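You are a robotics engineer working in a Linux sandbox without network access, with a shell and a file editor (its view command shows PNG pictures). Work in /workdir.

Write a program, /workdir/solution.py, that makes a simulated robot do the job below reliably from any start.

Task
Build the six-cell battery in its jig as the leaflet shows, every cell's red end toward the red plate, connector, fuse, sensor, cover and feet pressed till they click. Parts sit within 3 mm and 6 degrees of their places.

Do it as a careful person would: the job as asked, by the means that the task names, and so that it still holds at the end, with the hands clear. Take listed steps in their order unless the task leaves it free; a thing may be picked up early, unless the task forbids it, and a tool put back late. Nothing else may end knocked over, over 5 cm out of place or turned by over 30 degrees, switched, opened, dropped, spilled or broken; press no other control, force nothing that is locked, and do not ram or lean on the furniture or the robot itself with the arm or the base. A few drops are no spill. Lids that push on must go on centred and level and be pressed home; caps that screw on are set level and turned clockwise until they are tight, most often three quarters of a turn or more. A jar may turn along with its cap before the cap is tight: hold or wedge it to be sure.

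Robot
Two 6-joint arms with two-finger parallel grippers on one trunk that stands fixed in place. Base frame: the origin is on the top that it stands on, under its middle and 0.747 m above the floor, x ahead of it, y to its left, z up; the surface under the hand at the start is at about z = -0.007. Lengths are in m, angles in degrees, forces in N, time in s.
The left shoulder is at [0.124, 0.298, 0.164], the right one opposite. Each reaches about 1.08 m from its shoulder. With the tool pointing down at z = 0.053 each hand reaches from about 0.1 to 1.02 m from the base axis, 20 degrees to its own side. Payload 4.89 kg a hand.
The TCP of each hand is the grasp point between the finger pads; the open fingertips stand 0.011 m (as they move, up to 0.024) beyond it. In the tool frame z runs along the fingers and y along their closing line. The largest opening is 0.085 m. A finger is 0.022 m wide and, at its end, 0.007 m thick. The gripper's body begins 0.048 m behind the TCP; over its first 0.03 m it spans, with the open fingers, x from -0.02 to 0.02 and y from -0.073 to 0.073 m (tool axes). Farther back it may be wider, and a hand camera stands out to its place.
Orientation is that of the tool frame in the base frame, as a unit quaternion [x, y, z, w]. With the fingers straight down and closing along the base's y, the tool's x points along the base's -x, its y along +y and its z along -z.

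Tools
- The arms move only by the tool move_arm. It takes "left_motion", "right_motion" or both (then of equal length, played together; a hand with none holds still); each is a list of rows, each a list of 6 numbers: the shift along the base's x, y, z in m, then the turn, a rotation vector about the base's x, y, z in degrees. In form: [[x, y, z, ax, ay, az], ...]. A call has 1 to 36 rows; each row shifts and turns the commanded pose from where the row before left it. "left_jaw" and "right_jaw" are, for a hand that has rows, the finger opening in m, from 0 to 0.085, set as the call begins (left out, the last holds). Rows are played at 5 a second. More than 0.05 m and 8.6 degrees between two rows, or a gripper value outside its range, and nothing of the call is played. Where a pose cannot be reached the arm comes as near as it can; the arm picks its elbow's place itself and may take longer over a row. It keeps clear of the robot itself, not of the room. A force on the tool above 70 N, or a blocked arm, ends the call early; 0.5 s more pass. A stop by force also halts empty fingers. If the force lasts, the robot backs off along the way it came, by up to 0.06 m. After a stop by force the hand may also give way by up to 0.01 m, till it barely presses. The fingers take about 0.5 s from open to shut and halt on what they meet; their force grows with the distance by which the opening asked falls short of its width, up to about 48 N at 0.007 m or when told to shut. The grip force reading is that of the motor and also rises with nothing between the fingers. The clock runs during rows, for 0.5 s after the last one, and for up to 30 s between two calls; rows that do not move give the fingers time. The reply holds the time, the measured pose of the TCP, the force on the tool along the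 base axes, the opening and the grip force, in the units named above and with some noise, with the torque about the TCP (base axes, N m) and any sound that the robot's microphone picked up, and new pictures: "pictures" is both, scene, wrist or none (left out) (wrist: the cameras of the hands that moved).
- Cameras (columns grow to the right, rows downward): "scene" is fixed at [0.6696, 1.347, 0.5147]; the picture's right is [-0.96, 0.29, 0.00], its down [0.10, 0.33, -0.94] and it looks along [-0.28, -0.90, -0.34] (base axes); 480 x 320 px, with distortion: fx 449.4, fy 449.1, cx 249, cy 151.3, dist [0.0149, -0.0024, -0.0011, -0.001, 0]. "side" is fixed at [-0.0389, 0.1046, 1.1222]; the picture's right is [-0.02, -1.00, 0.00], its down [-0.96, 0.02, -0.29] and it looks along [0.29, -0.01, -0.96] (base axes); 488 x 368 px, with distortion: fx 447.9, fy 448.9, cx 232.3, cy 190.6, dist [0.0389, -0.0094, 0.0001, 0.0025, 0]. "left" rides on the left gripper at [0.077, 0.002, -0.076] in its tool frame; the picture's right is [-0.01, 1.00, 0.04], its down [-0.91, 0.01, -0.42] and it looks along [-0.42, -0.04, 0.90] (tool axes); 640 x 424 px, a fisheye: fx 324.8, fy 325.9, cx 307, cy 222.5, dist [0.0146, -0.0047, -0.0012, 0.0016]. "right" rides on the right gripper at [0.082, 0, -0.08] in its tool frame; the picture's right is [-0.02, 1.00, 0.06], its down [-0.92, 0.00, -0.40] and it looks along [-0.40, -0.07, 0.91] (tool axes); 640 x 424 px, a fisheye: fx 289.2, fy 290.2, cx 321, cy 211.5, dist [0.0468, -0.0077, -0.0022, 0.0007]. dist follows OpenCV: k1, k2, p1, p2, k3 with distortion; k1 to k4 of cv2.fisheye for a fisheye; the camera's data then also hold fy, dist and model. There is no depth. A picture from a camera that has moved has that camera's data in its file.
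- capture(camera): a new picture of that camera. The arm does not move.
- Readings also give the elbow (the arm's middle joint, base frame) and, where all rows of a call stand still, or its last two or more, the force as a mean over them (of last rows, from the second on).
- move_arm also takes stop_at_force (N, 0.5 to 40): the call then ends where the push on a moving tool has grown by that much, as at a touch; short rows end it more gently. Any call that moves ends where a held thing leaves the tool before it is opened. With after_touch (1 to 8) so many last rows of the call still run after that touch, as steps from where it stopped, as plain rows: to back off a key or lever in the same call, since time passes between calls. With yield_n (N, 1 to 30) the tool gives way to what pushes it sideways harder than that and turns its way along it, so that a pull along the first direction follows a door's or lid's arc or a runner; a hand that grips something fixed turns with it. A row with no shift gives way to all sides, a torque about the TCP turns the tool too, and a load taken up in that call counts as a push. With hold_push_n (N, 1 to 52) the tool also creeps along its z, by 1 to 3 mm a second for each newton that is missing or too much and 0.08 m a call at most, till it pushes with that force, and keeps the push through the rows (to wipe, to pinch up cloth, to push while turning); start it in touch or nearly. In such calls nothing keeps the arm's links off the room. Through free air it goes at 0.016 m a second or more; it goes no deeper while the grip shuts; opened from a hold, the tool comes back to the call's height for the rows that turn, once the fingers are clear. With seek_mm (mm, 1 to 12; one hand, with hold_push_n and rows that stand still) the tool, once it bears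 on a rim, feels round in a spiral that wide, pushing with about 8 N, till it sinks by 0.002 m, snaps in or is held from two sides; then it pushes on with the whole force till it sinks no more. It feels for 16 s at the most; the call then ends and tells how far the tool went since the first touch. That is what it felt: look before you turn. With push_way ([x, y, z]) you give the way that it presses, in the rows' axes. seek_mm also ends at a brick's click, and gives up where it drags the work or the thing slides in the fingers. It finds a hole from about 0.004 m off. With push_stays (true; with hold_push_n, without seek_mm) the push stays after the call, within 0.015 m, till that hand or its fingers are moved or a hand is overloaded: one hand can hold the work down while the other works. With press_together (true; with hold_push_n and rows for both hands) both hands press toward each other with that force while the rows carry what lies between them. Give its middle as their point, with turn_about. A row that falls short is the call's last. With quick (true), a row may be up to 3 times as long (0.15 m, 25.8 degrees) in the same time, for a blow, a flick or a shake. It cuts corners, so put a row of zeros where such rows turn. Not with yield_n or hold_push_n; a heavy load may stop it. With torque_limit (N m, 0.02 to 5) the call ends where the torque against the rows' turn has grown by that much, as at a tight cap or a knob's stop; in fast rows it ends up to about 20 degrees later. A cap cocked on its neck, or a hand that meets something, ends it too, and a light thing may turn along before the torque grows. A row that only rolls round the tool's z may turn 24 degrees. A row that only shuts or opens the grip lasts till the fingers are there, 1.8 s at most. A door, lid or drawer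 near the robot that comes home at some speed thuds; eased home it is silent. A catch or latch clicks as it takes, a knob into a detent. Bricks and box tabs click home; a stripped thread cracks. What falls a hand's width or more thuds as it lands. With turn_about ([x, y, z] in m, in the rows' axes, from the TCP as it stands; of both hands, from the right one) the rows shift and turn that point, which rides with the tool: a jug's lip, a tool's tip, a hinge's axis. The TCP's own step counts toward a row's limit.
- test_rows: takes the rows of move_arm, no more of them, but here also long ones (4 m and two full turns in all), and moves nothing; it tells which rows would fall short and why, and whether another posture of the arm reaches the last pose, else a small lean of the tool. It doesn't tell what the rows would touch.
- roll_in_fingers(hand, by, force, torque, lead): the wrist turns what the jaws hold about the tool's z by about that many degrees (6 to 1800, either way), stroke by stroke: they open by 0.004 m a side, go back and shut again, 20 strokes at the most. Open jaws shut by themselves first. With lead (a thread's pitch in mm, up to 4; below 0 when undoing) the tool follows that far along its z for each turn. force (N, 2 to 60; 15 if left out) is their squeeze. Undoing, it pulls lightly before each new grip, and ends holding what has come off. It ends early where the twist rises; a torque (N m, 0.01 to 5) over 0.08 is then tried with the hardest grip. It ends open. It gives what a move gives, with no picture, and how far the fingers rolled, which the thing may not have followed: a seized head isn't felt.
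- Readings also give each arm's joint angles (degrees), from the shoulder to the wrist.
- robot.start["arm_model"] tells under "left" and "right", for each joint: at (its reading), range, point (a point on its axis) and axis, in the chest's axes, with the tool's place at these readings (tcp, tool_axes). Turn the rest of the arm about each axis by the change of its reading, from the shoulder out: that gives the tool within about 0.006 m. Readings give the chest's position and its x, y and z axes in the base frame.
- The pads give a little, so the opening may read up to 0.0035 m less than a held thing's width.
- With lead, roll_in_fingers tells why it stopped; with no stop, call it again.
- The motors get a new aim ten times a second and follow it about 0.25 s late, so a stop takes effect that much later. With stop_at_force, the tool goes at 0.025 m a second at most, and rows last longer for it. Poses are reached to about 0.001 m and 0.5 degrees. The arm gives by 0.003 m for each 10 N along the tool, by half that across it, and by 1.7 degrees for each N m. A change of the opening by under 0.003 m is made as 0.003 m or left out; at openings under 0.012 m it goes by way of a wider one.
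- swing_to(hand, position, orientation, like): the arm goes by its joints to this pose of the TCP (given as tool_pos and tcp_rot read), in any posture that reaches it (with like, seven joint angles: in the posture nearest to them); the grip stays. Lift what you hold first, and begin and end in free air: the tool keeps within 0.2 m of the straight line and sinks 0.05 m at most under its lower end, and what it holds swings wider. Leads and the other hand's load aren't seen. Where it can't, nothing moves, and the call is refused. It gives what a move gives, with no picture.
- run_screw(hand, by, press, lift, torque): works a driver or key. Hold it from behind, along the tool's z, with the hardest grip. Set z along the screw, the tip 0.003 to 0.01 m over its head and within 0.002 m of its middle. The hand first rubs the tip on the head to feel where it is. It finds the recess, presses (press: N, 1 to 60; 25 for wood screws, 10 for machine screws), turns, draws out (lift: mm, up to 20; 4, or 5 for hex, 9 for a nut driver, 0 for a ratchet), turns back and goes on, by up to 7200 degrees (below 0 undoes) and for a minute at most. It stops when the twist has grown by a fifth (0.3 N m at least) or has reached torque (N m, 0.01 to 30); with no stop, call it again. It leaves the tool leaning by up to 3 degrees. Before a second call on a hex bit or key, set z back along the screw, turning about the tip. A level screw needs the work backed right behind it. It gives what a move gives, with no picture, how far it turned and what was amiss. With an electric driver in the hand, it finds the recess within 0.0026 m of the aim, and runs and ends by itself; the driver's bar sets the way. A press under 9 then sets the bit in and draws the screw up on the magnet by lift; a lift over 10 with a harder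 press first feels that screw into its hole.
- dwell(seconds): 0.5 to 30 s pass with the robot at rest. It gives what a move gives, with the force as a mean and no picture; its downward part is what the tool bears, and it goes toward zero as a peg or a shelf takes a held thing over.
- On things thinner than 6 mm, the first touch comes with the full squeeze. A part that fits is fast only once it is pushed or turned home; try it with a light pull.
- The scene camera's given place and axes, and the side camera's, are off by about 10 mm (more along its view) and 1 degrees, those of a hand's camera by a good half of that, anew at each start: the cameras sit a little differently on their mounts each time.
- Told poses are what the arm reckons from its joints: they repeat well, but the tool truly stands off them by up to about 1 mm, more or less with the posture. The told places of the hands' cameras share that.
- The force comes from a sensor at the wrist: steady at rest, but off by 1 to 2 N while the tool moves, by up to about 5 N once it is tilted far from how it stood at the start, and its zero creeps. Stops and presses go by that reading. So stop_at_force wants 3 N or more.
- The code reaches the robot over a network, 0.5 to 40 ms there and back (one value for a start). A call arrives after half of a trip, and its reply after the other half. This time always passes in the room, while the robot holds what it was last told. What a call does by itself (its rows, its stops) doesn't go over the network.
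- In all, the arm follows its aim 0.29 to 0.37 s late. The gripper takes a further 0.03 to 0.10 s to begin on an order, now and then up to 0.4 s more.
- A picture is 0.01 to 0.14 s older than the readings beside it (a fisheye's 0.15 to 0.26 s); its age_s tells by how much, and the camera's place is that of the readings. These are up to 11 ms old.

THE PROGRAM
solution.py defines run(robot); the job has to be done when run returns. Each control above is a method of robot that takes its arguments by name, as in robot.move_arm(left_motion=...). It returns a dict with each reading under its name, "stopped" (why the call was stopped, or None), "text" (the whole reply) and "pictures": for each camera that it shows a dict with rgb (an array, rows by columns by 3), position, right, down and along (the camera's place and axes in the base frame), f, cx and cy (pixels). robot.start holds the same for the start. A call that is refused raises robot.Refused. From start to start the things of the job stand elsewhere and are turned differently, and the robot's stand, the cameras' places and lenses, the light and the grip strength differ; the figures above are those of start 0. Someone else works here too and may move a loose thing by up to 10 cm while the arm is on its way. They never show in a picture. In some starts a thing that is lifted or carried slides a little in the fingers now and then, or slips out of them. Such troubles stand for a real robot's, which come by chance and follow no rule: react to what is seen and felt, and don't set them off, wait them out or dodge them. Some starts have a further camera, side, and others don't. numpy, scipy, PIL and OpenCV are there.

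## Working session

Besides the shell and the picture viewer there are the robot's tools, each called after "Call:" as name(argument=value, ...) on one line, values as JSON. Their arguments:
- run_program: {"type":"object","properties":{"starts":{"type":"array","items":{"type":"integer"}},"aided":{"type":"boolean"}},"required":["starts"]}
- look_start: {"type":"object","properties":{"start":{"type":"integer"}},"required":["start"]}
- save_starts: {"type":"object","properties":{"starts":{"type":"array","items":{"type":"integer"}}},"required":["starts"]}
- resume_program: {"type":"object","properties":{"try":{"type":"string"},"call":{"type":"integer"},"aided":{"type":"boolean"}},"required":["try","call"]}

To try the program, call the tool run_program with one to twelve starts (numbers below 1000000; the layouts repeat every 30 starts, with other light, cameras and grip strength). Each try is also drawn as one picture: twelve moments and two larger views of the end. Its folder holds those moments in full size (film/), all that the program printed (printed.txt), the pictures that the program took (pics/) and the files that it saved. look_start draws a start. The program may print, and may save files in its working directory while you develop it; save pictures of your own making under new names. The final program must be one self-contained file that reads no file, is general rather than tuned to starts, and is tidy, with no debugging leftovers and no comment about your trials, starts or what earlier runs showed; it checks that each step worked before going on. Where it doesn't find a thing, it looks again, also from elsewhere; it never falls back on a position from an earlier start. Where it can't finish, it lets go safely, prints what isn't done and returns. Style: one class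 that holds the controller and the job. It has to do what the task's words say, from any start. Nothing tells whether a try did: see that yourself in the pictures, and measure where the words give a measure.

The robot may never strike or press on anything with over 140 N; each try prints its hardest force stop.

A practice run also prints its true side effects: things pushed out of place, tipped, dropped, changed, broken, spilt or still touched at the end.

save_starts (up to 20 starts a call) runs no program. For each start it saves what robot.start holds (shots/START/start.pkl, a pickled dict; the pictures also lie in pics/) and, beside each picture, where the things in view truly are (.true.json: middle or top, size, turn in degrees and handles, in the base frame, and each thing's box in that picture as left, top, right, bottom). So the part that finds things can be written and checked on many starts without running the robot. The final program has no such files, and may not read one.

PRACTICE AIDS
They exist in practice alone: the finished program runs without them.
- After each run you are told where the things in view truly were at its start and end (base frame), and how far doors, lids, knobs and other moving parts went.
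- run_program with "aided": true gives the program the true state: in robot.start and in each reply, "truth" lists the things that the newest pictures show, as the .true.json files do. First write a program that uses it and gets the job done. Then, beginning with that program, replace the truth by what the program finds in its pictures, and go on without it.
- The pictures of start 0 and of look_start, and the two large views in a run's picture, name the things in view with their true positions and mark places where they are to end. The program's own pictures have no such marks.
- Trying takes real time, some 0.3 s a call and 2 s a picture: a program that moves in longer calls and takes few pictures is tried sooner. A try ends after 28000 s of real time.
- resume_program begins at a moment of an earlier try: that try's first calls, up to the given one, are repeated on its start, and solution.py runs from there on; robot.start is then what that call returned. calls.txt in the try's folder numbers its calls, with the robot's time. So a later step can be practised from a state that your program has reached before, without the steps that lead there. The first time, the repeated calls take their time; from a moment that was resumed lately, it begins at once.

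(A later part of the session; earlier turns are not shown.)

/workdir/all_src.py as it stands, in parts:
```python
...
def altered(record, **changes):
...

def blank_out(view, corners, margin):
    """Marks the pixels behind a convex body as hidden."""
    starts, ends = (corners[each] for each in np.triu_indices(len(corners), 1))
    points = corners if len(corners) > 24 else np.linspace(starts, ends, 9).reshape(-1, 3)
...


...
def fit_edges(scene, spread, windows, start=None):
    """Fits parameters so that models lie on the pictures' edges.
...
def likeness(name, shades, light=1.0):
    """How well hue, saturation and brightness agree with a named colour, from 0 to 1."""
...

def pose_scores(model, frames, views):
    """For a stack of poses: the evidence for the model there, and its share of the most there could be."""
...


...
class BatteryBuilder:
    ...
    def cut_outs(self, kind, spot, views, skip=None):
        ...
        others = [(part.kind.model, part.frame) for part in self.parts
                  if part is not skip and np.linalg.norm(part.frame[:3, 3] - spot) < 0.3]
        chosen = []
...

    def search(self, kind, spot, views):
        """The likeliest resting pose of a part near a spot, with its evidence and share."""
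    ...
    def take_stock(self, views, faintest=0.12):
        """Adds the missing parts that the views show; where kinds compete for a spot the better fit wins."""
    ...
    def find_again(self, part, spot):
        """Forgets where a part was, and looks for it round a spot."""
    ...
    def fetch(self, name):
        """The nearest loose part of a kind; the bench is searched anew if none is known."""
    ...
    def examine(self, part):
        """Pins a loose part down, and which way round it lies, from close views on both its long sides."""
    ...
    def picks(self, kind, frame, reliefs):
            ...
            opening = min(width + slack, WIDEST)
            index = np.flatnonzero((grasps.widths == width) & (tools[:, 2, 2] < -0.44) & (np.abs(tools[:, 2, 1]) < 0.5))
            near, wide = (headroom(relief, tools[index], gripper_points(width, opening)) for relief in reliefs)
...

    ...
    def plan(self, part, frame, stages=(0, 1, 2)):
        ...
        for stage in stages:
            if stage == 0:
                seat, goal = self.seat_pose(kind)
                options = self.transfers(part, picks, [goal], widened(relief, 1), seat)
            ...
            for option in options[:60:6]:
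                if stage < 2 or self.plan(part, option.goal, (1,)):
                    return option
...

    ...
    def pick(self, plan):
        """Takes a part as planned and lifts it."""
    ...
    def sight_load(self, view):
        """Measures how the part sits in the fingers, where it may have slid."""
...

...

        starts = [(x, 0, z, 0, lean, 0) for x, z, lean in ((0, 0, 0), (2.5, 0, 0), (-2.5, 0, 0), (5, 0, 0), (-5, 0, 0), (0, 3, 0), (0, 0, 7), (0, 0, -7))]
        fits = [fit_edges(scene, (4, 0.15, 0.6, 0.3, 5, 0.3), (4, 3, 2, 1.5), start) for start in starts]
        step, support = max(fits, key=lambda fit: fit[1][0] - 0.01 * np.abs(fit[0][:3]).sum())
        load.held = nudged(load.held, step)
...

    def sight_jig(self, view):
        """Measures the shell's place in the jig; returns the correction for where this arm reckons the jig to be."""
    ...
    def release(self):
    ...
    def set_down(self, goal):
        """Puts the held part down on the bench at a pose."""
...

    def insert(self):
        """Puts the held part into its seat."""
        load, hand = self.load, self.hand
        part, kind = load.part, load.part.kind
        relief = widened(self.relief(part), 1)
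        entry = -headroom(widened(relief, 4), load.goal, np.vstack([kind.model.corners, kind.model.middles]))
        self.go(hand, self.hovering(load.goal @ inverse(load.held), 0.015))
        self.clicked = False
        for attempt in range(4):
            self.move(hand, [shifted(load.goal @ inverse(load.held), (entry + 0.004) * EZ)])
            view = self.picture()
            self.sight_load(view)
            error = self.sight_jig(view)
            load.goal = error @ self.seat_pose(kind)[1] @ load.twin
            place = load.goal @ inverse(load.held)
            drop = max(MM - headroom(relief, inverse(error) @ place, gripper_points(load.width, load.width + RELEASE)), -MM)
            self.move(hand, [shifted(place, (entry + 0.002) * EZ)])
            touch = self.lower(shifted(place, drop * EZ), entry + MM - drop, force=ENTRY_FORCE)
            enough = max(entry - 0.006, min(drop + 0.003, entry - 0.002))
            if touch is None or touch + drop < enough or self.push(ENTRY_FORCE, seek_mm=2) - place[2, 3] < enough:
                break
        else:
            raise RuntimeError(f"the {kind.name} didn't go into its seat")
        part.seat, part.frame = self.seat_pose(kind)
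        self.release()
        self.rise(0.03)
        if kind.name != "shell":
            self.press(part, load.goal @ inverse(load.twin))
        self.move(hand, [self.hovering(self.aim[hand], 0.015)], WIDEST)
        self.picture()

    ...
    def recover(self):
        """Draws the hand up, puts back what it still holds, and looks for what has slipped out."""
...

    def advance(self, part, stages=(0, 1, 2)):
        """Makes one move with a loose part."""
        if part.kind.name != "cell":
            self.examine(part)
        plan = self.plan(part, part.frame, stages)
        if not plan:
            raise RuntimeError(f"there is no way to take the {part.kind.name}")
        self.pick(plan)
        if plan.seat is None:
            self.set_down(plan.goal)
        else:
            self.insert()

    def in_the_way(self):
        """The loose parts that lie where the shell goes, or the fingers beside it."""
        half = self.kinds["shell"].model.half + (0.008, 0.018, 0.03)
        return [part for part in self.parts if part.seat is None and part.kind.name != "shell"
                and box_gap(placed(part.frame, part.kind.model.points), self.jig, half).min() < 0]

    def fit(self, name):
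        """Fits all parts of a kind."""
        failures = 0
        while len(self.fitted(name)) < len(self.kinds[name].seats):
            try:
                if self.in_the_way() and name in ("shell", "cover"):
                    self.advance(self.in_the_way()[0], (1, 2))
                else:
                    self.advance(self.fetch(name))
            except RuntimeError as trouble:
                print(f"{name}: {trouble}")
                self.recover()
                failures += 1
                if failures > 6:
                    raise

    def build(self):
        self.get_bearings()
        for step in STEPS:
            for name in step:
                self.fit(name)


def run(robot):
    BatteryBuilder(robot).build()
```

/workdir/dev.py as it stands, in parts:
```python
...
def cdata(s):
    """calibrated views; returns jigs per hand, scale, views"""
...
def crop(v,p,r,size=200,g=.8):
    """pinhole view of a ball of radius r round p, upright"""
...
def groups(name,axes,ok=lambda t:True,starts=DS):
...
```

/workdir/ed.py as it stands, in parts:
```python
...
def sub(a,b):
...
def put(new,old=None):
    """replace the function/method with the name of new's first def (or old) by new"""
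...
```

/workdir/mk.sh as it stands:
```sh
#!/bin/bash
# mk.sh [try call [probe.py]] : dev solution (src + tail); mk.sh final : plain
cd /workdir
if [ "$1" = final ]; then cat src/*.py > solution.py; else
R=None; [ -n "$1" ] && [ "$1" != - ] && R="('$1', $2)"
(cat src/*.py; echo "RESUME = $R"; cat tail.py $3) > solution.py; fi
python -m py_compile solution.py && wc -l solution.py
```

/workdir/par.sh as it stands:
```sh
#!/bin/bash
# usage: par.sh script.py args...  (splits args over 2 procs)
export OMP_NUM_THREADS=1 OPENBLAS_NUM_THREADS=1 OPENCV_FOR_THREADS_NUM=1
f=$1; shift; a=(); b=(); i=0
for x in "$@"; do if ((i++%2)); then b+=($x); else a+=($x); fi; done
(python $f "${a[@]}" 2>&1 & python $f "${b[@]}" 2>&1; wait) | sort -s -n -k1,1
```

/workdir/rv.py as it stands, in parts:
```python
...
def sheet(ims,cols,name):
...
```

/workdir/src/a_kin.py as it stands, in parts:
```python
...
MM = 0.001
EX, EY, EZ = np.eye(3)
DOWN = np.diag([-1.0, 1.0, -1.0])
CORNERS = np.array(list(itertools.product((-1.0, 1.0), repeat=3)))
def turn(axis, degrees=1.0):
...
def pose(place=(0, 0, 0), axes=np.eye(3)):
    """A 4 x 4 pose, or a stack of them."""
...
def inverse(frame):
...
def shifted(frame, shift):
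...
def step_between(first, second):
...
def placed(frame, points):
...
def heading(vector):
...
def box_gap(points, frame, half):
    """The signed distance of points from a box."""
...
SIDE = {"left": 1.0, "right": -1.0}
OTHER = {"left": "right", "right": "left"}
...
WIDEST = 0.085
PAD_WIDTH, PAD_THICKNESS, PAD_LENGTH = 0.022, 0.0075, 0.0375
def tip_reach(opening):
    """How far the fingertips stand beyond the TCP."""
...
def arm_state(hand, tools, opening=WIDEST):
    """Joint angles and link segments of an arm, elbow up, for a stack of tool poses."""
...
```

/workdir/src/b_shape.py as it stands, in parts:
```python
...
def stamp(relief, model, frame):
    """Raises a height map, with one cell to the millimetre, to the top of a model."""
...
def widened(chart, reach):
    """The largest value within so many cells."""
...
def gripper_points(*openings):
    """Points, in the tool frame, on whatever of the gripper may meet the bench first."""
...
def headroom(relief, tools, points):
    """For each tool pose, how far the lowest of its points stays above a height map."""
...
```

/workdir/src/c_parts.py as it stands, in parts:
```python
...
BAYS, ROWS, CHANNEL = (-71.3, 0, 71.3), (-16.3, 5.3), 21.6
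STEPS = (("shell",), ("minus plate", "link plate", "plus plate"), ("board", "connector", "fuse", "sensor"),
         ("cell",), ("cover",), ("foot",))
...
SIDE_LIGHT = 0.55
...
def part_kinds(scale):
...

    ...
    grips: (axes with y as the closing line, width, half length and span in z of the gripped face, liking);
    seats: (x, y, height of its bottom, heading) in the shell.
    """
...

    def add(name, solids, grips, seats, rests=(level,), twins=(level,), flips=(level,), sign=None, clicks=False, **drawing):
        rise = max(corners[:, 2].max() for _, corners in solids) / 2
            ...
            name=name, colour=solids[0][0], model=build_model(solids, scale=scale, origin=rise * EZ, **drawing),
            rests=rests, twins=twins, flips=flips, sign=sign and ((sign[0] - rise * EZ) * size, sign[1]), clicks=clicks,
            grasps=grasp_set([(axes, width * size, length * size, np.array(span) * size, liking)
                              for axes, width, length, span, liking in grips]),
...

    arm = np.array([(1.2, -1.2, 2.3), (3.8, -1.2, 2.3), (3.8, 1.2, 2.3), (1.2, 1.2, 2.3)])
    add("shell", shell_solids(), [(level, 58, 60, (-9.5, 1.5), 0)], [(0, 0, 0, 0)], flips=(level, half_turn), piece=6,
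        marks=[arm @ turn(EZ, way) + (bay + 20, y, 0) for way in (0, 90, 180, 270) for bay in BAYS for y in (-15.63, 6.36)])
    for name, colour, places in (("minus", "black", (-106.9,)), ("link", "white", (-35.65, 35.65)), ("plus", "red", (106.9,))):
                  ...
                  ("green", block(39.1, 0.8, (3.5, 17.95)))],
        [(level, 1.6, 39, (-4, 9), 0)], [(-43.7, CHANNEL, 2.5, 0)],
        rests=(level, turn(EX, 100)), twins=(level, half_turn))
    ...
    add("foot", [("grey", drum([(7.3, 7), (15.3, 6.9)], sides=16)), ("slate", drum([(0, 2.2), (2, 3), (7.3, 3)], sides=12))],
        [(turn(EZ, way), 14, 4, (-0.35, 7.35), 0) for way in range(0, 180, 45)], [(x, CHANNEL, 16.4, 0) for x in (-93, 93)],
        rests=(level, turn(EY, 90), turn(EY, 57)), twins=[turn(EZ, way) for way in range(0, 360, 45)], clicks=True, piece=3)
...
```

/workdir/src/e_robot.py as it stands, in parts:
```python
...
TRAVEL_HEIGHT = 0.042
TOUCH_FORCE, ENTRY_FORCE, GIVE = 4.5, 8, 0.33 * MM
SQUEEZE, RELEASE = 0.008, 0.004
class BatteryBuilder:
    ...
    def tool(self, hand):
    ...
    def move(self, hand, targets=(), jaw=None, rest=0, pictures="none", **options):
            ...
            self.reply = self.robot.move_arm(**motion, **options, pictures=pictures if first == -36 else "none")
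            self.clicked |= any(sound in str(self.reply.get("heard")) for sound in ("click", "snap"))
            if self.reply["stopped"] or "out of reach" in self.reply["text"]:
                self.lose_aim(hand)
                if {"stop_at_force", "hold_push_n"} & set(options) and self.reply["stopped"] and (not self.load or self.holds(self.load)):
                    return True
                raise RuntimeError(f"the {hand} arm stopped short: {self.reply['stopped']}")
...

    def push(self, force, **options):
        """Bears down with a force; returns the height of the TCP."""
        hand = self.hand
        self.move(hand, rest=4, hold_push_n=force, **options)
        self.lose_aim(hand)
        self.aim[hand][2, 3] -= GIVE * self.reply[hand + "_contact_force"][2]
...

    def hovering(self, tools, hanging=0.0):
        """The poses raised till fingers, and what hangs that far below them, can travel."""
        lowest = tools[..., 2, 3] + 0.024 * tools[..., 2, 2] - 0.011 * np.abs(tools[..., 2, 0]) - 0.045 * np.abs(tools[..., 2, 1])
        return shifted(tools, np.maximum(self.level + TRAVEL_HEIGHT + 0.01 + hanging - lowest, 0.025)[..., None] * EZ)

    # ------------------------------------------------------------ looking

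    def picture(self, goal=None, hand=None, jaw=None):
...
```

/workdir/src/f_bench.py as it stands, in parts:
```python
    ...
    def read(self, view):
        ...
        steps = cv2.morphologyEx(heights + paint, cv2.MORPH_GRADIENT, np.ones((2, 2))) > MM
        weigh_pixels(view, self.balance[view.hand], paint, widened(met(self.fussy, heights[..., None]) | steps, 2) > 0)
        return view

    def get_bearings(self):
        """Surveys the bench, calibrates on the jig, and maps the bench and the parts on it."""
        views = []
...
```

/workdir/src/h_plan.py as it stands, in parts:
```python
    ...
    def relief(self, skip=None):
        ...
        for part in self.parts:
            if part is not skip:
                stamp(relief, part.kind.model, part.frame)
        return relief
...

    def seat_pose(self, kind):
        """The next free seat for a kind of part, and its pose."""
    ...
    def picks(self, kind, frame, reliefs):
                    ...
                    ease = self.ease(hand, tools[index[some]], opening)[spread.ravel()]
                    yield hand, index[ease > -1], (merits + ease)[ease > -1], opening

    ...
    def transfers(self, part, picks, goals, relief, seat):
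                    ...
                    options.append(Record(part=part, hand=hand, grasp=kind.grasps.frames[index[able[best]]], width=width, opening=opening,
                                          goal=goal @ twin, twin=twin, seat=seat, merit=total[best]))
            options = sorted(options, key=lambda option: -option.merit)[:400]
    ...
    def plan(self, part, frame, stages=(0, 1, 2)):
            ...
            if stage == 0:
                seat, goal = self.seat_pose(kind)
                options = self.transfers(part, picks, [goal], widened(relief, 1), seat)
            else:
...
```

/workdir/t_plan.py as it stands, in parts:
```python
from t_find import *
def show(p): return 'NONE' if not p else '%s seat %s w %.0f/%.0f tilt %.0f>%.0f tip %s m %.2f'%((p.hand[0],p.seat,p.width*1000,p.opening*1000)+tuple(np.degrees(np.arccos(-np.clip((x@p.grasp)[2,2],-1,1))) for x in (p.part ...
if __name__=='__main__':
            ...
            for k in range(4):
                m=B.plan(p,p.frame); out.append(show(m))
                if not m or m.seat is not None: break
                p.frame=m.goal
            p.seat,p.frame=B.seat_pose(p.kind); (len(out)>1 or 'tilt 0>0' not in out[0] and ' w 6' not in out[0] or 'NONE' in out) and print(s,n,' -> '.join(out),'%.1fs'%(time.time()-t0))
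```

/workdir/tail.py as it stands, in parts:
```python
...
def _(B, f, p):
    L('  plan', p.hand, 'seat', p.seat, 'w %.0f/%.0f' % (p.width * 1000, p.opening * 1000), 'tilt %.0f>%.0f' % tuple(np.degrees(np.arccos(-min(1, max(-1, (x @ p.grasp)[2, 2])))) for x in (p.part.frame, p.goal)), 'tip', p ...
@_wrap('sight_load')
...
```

```bash
cd /workdir && python - <<'E'
from ed import *
sub("[(level, 1.6, 39, (-4, 9), 0)]","[(level, 3, 39, (-4, 9), 0)]")
sub("[(turn(EZ, way), 14, 4,","[(turn(EZ, way), 13.6, 4,")
sub('''        starts = [(x, 0, z, 0, lean, 0) for x, z, lean in ((0, 0, 0), (2.5, 0, 0), (-2.5, 0, 0), (5, 0, 0), (-5, 0, 0), (0, 3, 0), (0, 0, 7), (0, 0, -7))]
        fits = [fit_edges(scene, (4, 0.15, 0.6, 0.3, 5, 0.3), (4, 3, 2, 1.5), start) for start in starts]
''','''        play = min(4, 0.03 / np.abs(load.held[0, :3] * load.part.kind.model.half).max())
        fits = [fit_edges(scene, (4, 0.15, 0.6, 0.3, play, 0.3), (4, 3, 2, 1.5), (x, 0, z, 0, 0, 0))
                for x, z in ((0, 0), (2.5, 0), (-2.5, 0), (5, 0), (-5, 0), (8, 0), (-8, 0), (0, 3))]
''')
sub('''    def push(self, force, **options):
        """Bears down with a force; returns the height of the TCP."""
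        hand = self.hand
        self.move(hand, rest=4, hold_push_n=force, **options)
''','''    def seek(self, force):
        """Feels round for the way down and bears down with a force; returns the height of the TCP."""
        hand = self.hand
        self.move(hand, rest=4, hold_push_n=force, seek_mm=2.5)
''')
put('''
    def insert(self):
        """Puts the held part into its seat."""
        load, hand = self.load, self.hand
        part, kind = load.part, load.part.kind
        relief = widened(self.relief(part), 1)
        entry = -headroom(widened(relief, 4), load.goal, np.vstack([kind.model.corners, kind.model.middles]))
        self.go(hand, self.hovering(load.goal @ inverse(load.held), 0.015))
        self.clicked = False
        for _ in range(3):
            self.move(hand, [shifted(load.goal @ inverse(load.held), (entry + 0.006) * EZ)])
            view = self.picture()
            self.sight_load(view)
            error = self.sight_jig(view)
            load.goal = error @ self.seat_pose(kind, load.seat) @ load.twin
            place = load.goal @ inverse(load.held)
            drop = max(MM - headroom(relief, inverse(error) @ place, gripper_points(load.width, load.width + RELEASE)), 0)
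            self.move(hand, [shifted(place, (entry + 0.004) * EZ)])
            place = shifted(place, drop * EZ)
            touch = self.lower(place, entry + MM - drop, MM * (drop == 0), ENTRY_FORCE)
            if touch is None or touch < 0.0018 or self.seek(22 if kind.clicks else ENTRY_FORCE) - place[2, 3] < (0.005 if kind.clicks else 0.002):
                break
            self.rise(entry + 0.006 - drop - (self.aim[hand] - place)[2, 3])
        else:
            raise RuntimeError(f"the {kind.name} didn't go into its seat")
        self.rise(max((self.tool(hand) - self.aim[hand])[2, 3], 0))
        self.release()
        self.rise(0.03)
        self.press(part, load.seat, error)
''')
put('''
    def press(self, part, seat, error):
        """Feels whether a part is down in its seat, and presses it with the shut fingers till it is or till it clicks."""
        hand, kind = self.hand, part.kind
        part.frame = self.seat_pose(kind, seat)
        top = self.pressing_pose(kind, error @ part.frame, heading(self.aim[hand][:3, 1]) - 90)
        self.move(hand, [shifted(top, 0.024 * EZ)], 0, rest=2)
        proud, idle, force = self.lower(top, 0.008, 0.004), self.reply[hand + "_contact_force"][2], 0
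        while proud is not None and -0.005 < proud < 0.011 and (proud > MM or kind.clicks and not self.clicked):
            if force > (60 if kind.clicks and not self.clicked else 30):
                break
            self.move(hand, shifted(self.aim[hand], np.outer((1, 2, 3), -EZ) * (MM if force < 20 else 0.6 * MM)))
            proud, force = (self.tool(hand) - top)[2, 3], self.reply[hand + "_contact_force"][2] - idle
        self.move(hand, [shifted(top, 0.012 * EZ), self.hovering(top, 0.015)])
        if proud is None or not -0.005 < proud < 0.002 or kind.clicks and not self.clicked:
            self.find_again(part, part.frame[:3, 3])
            raise RuntimeError(f"the {kind.name} isn't home in its seat")
        part.seat = seat
        stamp(self.ground, kind.model, part.frame)

    @staticmethod
    def pressing_pose(kind, frame, way):
        return pose(placed(frame, kind.crown) + tip_reach(0) * EZ, turn(EZ, way) @ DOWN)

    def press_in_place(self, part, seat):
        """Presses home a part that has come to lie in a seat without being held."""
        for hand, way in itertools.product((self.hand, OTHER[self.hand]), (0, 180)):
            goal = self.hovering(self.pressing_pose(part.kind, self.seat_pose(part.kind, seat), heading(self.jig[:3, 0]) + way), 0.015)
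            if self.ease(hand, goal[None], WIDEST)[0] > -1:
                return self.press(part, seat, self.sight_jig(self.picture(goal, hand, WIDEST)))
        raise RuntimeError(f"no hand reaches the {part.kind.name}")

    def hand_over(self):
        """Passes the held part to the other hand, which takes it by its faces."""
        give, take = self.load, self.load.taker
        self.sight_load(self.picture(give.goal @ give.grasp))
        grip = self.tool(give.hand) @ give.held @ take.grasp
        clear = pose(-0.04 * EZ)
        self.go(take.hand, grip @ clear, take.opening)
        if not self.move(take.hand, [grip], stop_at_force=TOUCH_FORCE):
            self.move(take.hand, jaw=0, rest=3)
        passed = self.holds(take) and self.holds(give)
        leaves, self.load = (give, altered(take, held=inverse(take.grasp))) if passed else (take, give)
        self.move(leaves.hand, jaw=leaves.width + 0.014, rest=2)
        self.move(leaves.hand, [self.aim[leaves.hand] @ clear @ clear])
        self.hand = self.load.hand
        if not passed:
            raise RuntimeError(f"the other hand didn't get the {give.part.kind.name}")
''','press')
sub('''                if {"stop_at_force", "hold_push_n"} & set(options) and self.reply["stopped"] and (not self.load or self.holds(self.load)):
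''','''                if (click or {"stop_at_force", "hold_push_n"} & set(options)) and self.reply["stopped"] and (not self.load or self.holds(self.load)):
''')
sub('''            self.clicked |= any(sound in str(self.reply.get("heard")) for sound in ("click", "snap"))
''','''            click = any(sound in str(self.reply.get("heard")) for sound in ("click", "snap"))
            self.clicked |= click
''')
put('''
    def free_seats(self, kind):
        return sorted(set(range(len(kind.seats))) - {part.seat for part in self.fitted(kind.name)})

    def seat_pose(self, kind, seat):
        shell = self.fitted("shell")
        return (shell[0].frame if shell else shifted(self.jig, kind.model.half[2] * EZ)) @ kind.seats[seat]

    def seat_under(self, part):
        """The free seat in whose mouth a loose part already stands the right way round, or None."""
        for seat, twin in itertools.product(self.free_seats(part.kind), part.kind.twins):
            miss = step_between(self.seat_pose(part.kind, seat) @ pose(axes=twin), part.frame)
            if (np.abs(miss) < (2.5, 2.5, 9, 10, 10, 23 if part.kind.name == "foot" else 6)).all():
                return seat
        return None
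''','seat_pose')
sub('''                seat, goal = self.seat_pose(kind)
                options = self.transfers(part, picks, [goal], widened(relief, 1), seat)''','''                seat = self.free_seats(kind)[0]
                options = self.transfers(part, picks, [self.seat_pose(kind, seat)], widened(relief, 1), seat)''')
sub("goal=goal @ twin, twin=twin, seat=seat, merit=total[best]))","goal=goal @ twin, twin=twin, seat=seat, merit=total[best], taker=None))")
sub('''                    yield hand, index[ease > -1], (merits + ease)[ease > -1], opening''','''                    doubt = sum(0.15 + 0.4 * (np.abs(tools[index] - tried).max((1, 2)) < 0.2) for who, tried in self.failed if who == hand)
                    yield hand, index[ease > -1], (merits + ease - doubt)[ease > -1], opening''')
open('src/h_plan.py','a').write('''
    def plan_hand_over(self, part):
        """A way to take the lying board by its long edges near one end, and to pass it to the other hand; or None."""
        kind, relief = part.kind, self.relief(part)
        length, _, height = kind.model.half
        part.frame = part.frame @ pose(axes=turn(EX, np.degrees(np.arctan2(part.frame[2, 2], part.frame[2, 1]))))
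        ends, shares, leans, depths = np.array(list(itertools.product((1, -1), (0.75, 0.55, 0.95), (0, 20, 40), np.arange(1.7, 5, 0.2) * MM))).T
        axes = turn(np.outer(-ends * leans, EZ)) @ turn(EX, 90) @ turn(np.outer(90 - 90 * ends, EZ))
        corners = np.outer(ends * shares * length, EX) - np.outer(depths - np.sin(np.radians(leans)) * PAD_WIDTH / 2, EY)
        edges = Record(frames=pose(corners - tip_reach(2 * height) * axes[:, :, 2], axes), widths=np.full(len(ends), 2 * height),
                       merits=400 * depths - leans / 30 - np.abs(shares - 0.75), groups=ends + leans)
        gives = [(merit, hand, edges.frames[each], opening)
                 for hand, index, merits, opening in self.picks(altered(kind, grasps=edges), part.frame, (widened(relief, 2), widened(relief, 5)))
                 for each, merit in zip(index, merits)]
        meetings = np.array([pose(spot + 0.085 * EZ, turn(EZ, way) @ turn(EX, roll))
                             for spot in self.free_spots(part, relief) for way in range(0, 360, 15) for roll in (35, 45, 55)])
        for _, hand, grasp, opening in sorted(gives, key=lambda give: -give[0])[:60:4]:
            frames, away = kind.grasps.frames, -np.sign(grasp[0, 3])
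            index = np.flatnonzero((frames[:, 2, 2] < -0.99) & (frames[:, 0, 0] * away > 0) & ((frames[:, 0, 3] - grasp[0, 3]) * away > 0.046))
            takes = self.transfers(part, [(OTHER[hand], index, kind.grasps.merits[index], 0.022)], [self.seat_pose(kind, 0)], widened(relief, 1), 0)
            if takes:
                tools = {hand: meetings @ grasp, OTHER[hand]: meetings @ takes[0].grasp}
                room = np.min([self.room(each, tools[each] @ pose(back * EZ), tools[OTHER[each]], 0.03) for each in SIDE for back in (-0.03, -0.08)], 0)
                strain = sum(np.abs(arm_state(each, tools[each])[0][:, 2:] - (100, 110, 90, 0)) @ (1, 0.5, 1, 0.3) for each in SIDE)
                if room.max() > 0.008:
                    return Record(part=part, hand=hand, grasp=grasp, width=2 * height, opening=opening, seat=0, taker=takes[0],
                                  goal=meetings[np.argmin(strain + 1000 * (room < 0.008))])
        return None
''')
put('''
    def advance(self, part, stages=(0, 1, 2)):
        """Makes one move with a loose part, or with a neighbour that hems it in."""
        name = part.kind.name
        if name != "cell" or self.failed or self.in_the_way():
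            self.examine(part)
        if 0 in stages and self.seat_under(part) is not None:
            return self.press_in_place(part, self.seat_under(part))
        plan = self.plan_hand_over(part) if name == "board" and part.frame[2, 2] < 0.5 else self.plan(part, part.frame, stages)
        if not plan:
            neighbours = [other for other in self.loose_within(part.frame, part.kind.model.half + 0.025) if other is not part]
            if not neighbours or 0 not in stages:
                raise RuntimeError(f"there is no way to take the {name}")
            return self.advance(neighbours[self.chance.integers(len(neighbours))], (1, 2))
        self.failed.append((plan.hand, part.frame @ plan.grasp))
        self.pick(plan)
        self.failed.pop()
        if plan.taker:
            self.hand_over()
        return self.set_down(plan.goal) if plan.seat is None else self.insert()

    def loose_within(self, frame, half):
        return [part for part in self.parts if part.seat is None and box_gap(placed(part.frame, part.kind.model.points), frame, half).min() < 0]
''','advance')
put('''
    def in_the_way(self):
        """The loose parts that lie where the battery is built, or the fingers go beside it."""
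        return self.loose_within(self.jig, self.kinds["shell"].model.half + (0.008, 0.018, 0.03))
''')
put('''
    def fit(self, name):
        """Fits all parts of a kind, after clearing the jig of others."""
        kind, self.failed = self.kinds[name], []
        for _ in range(14 + 4 * len(kind.seats)):
            if not self.free_seats(kind):
                return
            try:
                strays = sorted(self.in_the_way(), key=lambda part: part.kind is kind)
                part = strays[0] if strays else self.fetch(name)
                self.advance(part, (0, 1, 2) if part.kind is kind else (1, 2))
            except RuntimeError as trouble:
                print(f"{name}: {trouble}")
                self.recover()
        if self.free_seats(kind):
            raise RuntimeError(f"the {name} couldn't be fitted")
''')
put('''
    def build(self):
        """Does the job step by step, draws the hands away, and tells what is left undone."""
        names = [name for step in STEPS for name in step]
        try:
            self.get_bearings()
            while names:
                self.fit(names[0])
                names.pop(0)
        except (RuntimeError, self.robot.Refused) as trouble:
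            print(f"Stopping: {trouble}")
        with contextlib.suppress(RuntimeError, self.robot.Refused):
            self.recover()
            self.rise(0.08)
        print("Not fitted: " + ", ".join(names) if names else "The battery is built.")
''')
sub("sign=None, clicks=False, **drawing):","sign=None, clicks=False, crown=None, **drawing):")
sub("sign=sign and ((sign[0] - rise * EZ) * size, sign[1]), clicks=clicks,","sign=sign and ((sign[0] - rise * EZ) * size, sign[1]), clicks=clicks,\n            crown=(rise * EZ if crown is None else crown - rise * EZ) * size,")
sub("flips=(level, half_turn), piece=6,\n        marks=[arm","flips=(level, half_turn), crown=(0, CHANNEL, 10.9), piece=6,\n        marks=[arm")
sub("    seats: (x, y, height of its bottom, heading) in the shell.","    seats: (x, y, height of its bottom, heading) in the shell; crown: where it is pressed.")
# ---- seeing things on the battery
sub('''def blank_out(view, corners, margin):
    """Marks the pixels behind a convex body as hidden."""
''','''def blank_out(view, corners, margin):
    """Marks the pixels behind a convex body as hidden."""
''')
sub('''| steps, 2) > 0)
        return view''','''| steps, 2) > 0)
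        for part in self.parts:
            if part.seat is not None:
                discount(view, part.kind.model, part.frame)
        return view''')
sub('''def pose_scores(model''','''def discount(view, model, frame):
    """Takes the pixels that a fitted part accounts for as no sign of anything else."""
    rest = altered(view, clear=np.ones_like(view.clear))
    blank_out(rest, placed(frame, CORNERS * model.half if len(model.bodies) > 2 else model.corners), 2)
    here = rest.clear == 0
    view.odd[here] *= 1 - np.max([likeness(name, view.shades[here], light) for name in model.colours for light in (SIDE_LIGHT, 1)], 0)
    view.sure[here] = np.maximum(view.odd[here], 0.25)


def pose_scores(model''')
sub("if part is not skip and np.linalg.norm(part.frame[:3, 3] - spot) < 0.3]","if part is not skip and part.seat is None and np.linalg.norm(part.frame[:3, 3] - spot) < 0.3]")
sub('''            if part is not skip:
                stamp(taken''','''            if part is not skip and part.seat is None:
                stamp(taken''')
sub("'merit %.2f' % p.merit, ","")
s=open('t_plan.py').read().replace("p.seat,p.frame=B.seat_pose(p.kind);","p.seat=B.free_seats(p.kind)[0]; p.frame=B.seat_pose(p.kind,p.seat) if n!='shell' else shifted(B.jig,p.kind.model.half[2]*EZ);").replace("m=B.plan(p,p.frame); out","m=B.plan_hand_over(p) if n=='board' and p.frame[2,2]<.5 else B.plan(p,p.frame); out").replace("p.merit))","getattr(p,'merit',0)))")
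open('t_plan.py','w').write(s)
E
./par.sh t_plan.py 33 34 36 | cut -c1-170 | grep -E "board|NONE|rror|33 fuse|line"; ./mk.sh
```

```text
33 fuse NONE 0.5s
34 board r seat 0 w 3/15 tilt 8>0 tip [-8.  0.  2.] m 3.02 1.0s
36 board NONE 0.1s
1816 solution.py
```

```bash
cd /workdir && cat > t1.py <<'E'
from t_plan import *
s=int(sys.argv[1]); B,w,vs,T=setup(s); B.take_stock(w)
n='fuse' if s==33 else 'board'
p=[p for p in B.parts if p.kind.name==n][0]; print(s,p.frame[:3].round(3).tolist(),[(t['centre'],t['yaw'],t['tilt']) for t in vs[0].truth+vs[-1].truth if n in t['name']][:1], B.level)
if s==33:
    g=p.kind.grasps; tools=p.frame@g.frames; i=np.flatnonzero((tools[:,2,2]<-.44)&(abs(tools[:,2,1])<.5)); r=widened(B.relief(p),2)
    for gr in np.unique(g.groups[i]):
        j=i[g.groups[i]==gr]; h=headroom(r,tools[j],gripper_points(g.widths[j[0]],g.widths[j[0]]+.006)); j=j[h>.0006]
        if len(j):
            a=B.best_room('left',tools[j[:1]],opening=.025,low=True)[0],B.best_room('right',tools[j[:1]],opening=.025,low=True)[0],B.best_room('left',B.hovering(tools[j[:1]],.015),opening=.025)[0],B.best_room('right',B.hovering(tools[j[:1]],.015),opening=.025)[0]
            if max(a[:2])>-.004: print(s,tools[j[0],:3,2],tools[j[0],:3,0],np.round(np.array(a)*1000))
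else:
    import all_src
    old=B.picks
    def pk(*a):
        r=list(old(*a)); k=a[0]; t=a[1]@k.grasps.frames; print(s,len(r),[len(x[1]) for x in r],t[0].round(3).tolist(),headroom(a[2][0],t[:17],gripper_points(.018,.024))*1000); return r
    B.picks=pk; print(s,show(B.plan_hand_over(p)))
E
./par.sh t1.py 33 36 | cut -c1-330
```

```text
33 [[-0.488, 0.0, 0.873, 0.078], [0.873, -0.0, 0.488, -0.01], [0.0, 1.0, -0.0, -0.001]] [([0.079, -0.009, 0.0], 120.0, 90)] -0.004719043939677469
33 [-0.76 -0.42 -0.5 ] [-0.44 -0.24  0.87] [12. 12. -5. -5.]
33 [-0.7  -0.39 -0.6 ] [-0.53 -0.29  0.8 ] [11. 11. -6. -6.]
33 [-0.62 -0.35 -0.71] [-0.62 -0.35  0.71] [10. 10. -7. -7.]
33 [-0.44 -0.24 -0.87] [-0.76 -0.42  0.5 ] [ 6.  6. -9. -9.]
33 [-0.76 -0.42 -0.5 ] [ 0.44  0.24 -0.87] [12. 12. -5. -5.]
33 [-0.7  -0.39 -0.6 ] [ 0.53  0.29 -0.8 ] [11. 11. -6. -6.]
33 [-0.62 -0.35 -0.71] [ 0.62  0.35 -0.71] [10. 10. -7. -7.]
33 [-0.44 -0.24 -0.87] [ 0.76  0.42 -0.5 ] [ 6.  6. -9. -9.]
33 [-0.42  0.76 -0.5 ] [-0.24  0.44  0.87] [    5. -1000.    -5. -1000.]
33 [-0.35  0.62 -0.71] [-0.35  0.62  0.71] [    4. -1000.    -7.    -7.]
33 [-0.24  0.44 -0.87] [-0.42  0.76  0.5 ] [ 2.  2. -9. -9.]
33 [-0.24  0.44 -0.87] [ 0.42 -0.76 -0.5 ] [-1000.     2. -1000.    -9.]
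36 [[0.26, 0.168, 0.951, 0.449], [0.966, -0.045, -0.256, -0.246], [-0.0, 0.985, -0.174, 0.002]] [([0.45, -0.247, 0.002], 76.0, 100)] -0.0006690275318132436
36 0 [] [[0.26, 0.966, -0.0, 0.457], [0.966, -0.26, -0.0, -0.217], [-0.0, 0.0, -1.0, 0.025], [0.0, 0.0, 0.0, 1.0]] [-4.42 -4.62 -4.82 -5.02 -5.22 -5.42 -5.62 -5.82 -6.02 -6.22 -6.42 -6.62 -6.82 -7.02 -7.22 -7.42 -7.62]
36 NONE
```

```bash
cd /workdir && python - <<'E'
from ed import *
put('''
    def hovering(self, tools, hanging=0.0):
        """The poses raised, and drawn back if they lean, till fingers and what hangs that far below them can travel."""
        lowest = tools[..., 2, 3] + 0.024 * tools[..., 2, 2] - 0.011 * np.abs(tools[..., 2, 0]) - 0.045 * np.abs(tools[..., 2, 1])
        rise = np.maximum(self.level + TRAVEL_HEIGHT + 0.01 + hanging - lowest, 0.025)
        return shifted(tools, rise[..., None] * EZ - tools[..., :3, 2] * (0.04, 0.04, 0))
''')
E
cat > t1.py <<'E'
from rv import *
ims=[]
for s in (34,36):
    j,k,vs=cdata(s); t=[t for t in truth(s%30) if 'board' in t['name']][0]; p=np.array(t['centre'])
    o=sorted(vs,key=lambda v:np.linalg.norm(v.camera[:3,3]+v.camera[:3,2]*.15-p))[:2]; ims+=[crop(v,p,.065,300) for v in o]
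sheet(ims,4,'a')
for s in (4,6,12,26): print(s,[(t['centre'],t['yaw'],t['tilt']) for t in truth(s) if 'board' in t['name']])
E
python t1.py
```

```text
4 [([0.412, -0.592, 0.008], 112.0, 100)]
6 [([0.451, -0.247, 0.002], 74.0, 100)]
12 [([0.263, -0.273, 0.002], 173.0, 79)]
26 [([0.187, -0.329, 0.002], 91.0, 100)]
```

View /workdir/v/a.png

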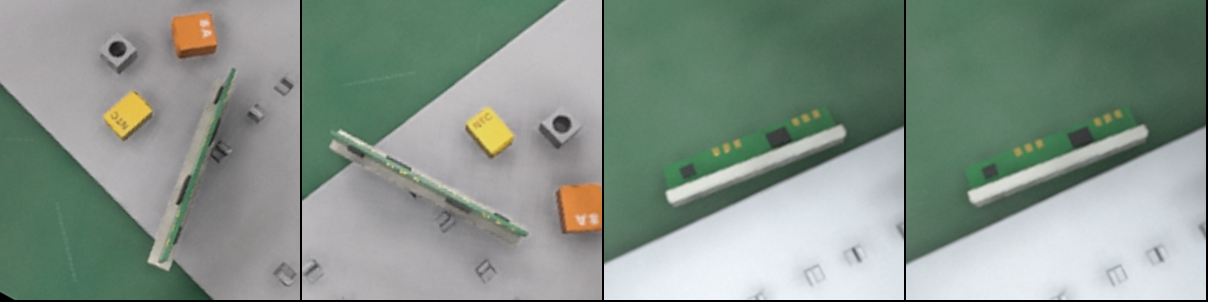

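```bash
cd /workdir && python - <<'E'
from ed import *
sub("[(level, 3, 39, (-4, 9), 0)]","[(level, 3, 39, (-4, 9), 0), (lengthwise, 80.2, 3.95, (-8, -5), -0.6)]")
sub('''    def plan_hand_over(self, part):
        """A way to take the lying board by its long edges near one end, and to pass it to the other hand; or None."""
        kind, relief = part.kind, self.relief(part)
        length, _, height = kind.model.half
        part.frame = part.frame @ pose(axes=turn(EX, np.degrees(np.arctan2(part.frame[2, 2], part.frame[2, 1]))))
''','''    def hand_overs(self, part, frame, relief):
        """At most one way to take the lying board by its long edges, near an end, and pass it to the other hand."""
        kind, (length, _, height) = part.kind, part.kind.model.half
        levelling = pose(axes=turn(EX, np.degrees(np.arctan2(frame[2, 2], frame[2, 1]))))
''')
sub("altered(kind, grasps=edges), part.frame, (widened","altered(kind, grasps=edges), frame @ levelling, (widened")
sub('''                    return Record(part=part, hand=hand, grasp=grasp, width=2 * height, opening=opening, seat=0, taker=takes[0],
                                  goal=meetings[np.argmin(strain + 1000 * (room < 0.008))])
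        return None''','''                    meeting = meetings[np.argmin(strain + 1000 * (room < 0.008))]
                    return [Record(part=part, hand=hand, grasp=levelling @ grasp, width=2 * height, opening=opening, seat=0,
                                   goal=meeting @ inverse(levelling), taker=altered(takes[0], grip=meeting @ takes[0].grasp))]
        return []''')
sub("grip = self.tool(give.hand) @ give.held @ take.grasp","grip = shifted(take.grip, (self.tool(give.hand) @ give.held - give.goal)[:3, 3])")
sub("index = np.flatnonzero((frames[:, 2, 2] < -0.99) & (frames[:, 0, 0] * away > 0) &","index = np.flatnonzero((frames[:, 2, 2] < -0.99) & (frames[:, 0, 0] * away > 0.9) &")
sub('''            if stage == 0:
                seat = self''','''            if stage == 0 and kind.name == "board" and frame[2, 2] < 0.5:
                options = self.hand_overs(part, frame, relief)
            elif stage == 0:
                seat = self''')
sub("self.plan(part, option.goal, (1,))","self.plan(part, option.goal, (1, 0))")
sub('''plan = self.plan_hand_over(part) if name == "board" and part.frame[2, 2] < 0.5 else self.plan(part, part.frame, stages)''','plan = self.plan(part, part.frame, stages)')
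sub("index = np.flatnonzero((grasps.widths == width) & (tools","index = np.flatnonzero((grasps.widths == width) & (opening > width + 0.0015) & (tools")
s=open('t_plan.py').read().replace("m=B.plan_hand_over(p) if n=='board' and p.frame[2,2]<.5 else B.plan(p,p.frame); out","m=B.plan(p,p.frame); out"); open('t_plan.py','w').write(s)
E
./par.sh t_plan.py 33 36 | cut -c1-190 | grep -E "board|NONE|rror|33 fuse|line"; ./mk.sh
cat > rep.sh <<'E'
#!/bin/bash
# rep.sh RUN : short report of each start of a run
cd /workdir; for d in runs/$1_*; do python - $d <<'P'
import sys,re
t=open(sys.argv[1]+'/log.txt').read(); f=re.search('FINAL (.*)',t); bad=[]
for e in (f.group(1).split('; ') if f else []):
    v=[float(x) for x in re.search(r'\[(.*?)\]',e).group(1).split()]; y=re.search(r' y(-?\d+) t(\d+)',e); yaw,tilt=(int(y.group(1)),int(y.group(2))) if y else (0,0); n=e[:4]
    if max(map(abs,v))>2 or (n!='foot' and min(abs(yaw),999 if n in('cell','cove') else 180-abs(yaw))>4) or (n!='cell' and tilt>4): bad.append(e if max(map(abs,v))<30 else n)
print(sys.argv[1][5:],t.strip().split('\n')[-1],'snaps',t.count("'snap'"),'seeks',t.count('eek_mm'),'picks',t.count(' plan '),'BAD:' if bad else 'ok','; '.join(bad[:5]))
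P
done
E
chmod +x rep.sh
```

```text
33 fuse r seat None w 15/27 tilt 53>37 tip [-0.  7. -0.] m 1.35 -> r seat 0 w 7/19 tilt 0>0 tip [4. 0. 0.] m 2.85 1.6s
36 board r seat None w 79/85 tilt 5>5 tip [ 0. -1.  2.] m 2.18 -> l seat 0 w 18/30 tilt 0>35 tip [-30.  -2.   0.] m 0.00 1.2s
1819 solution.py
```

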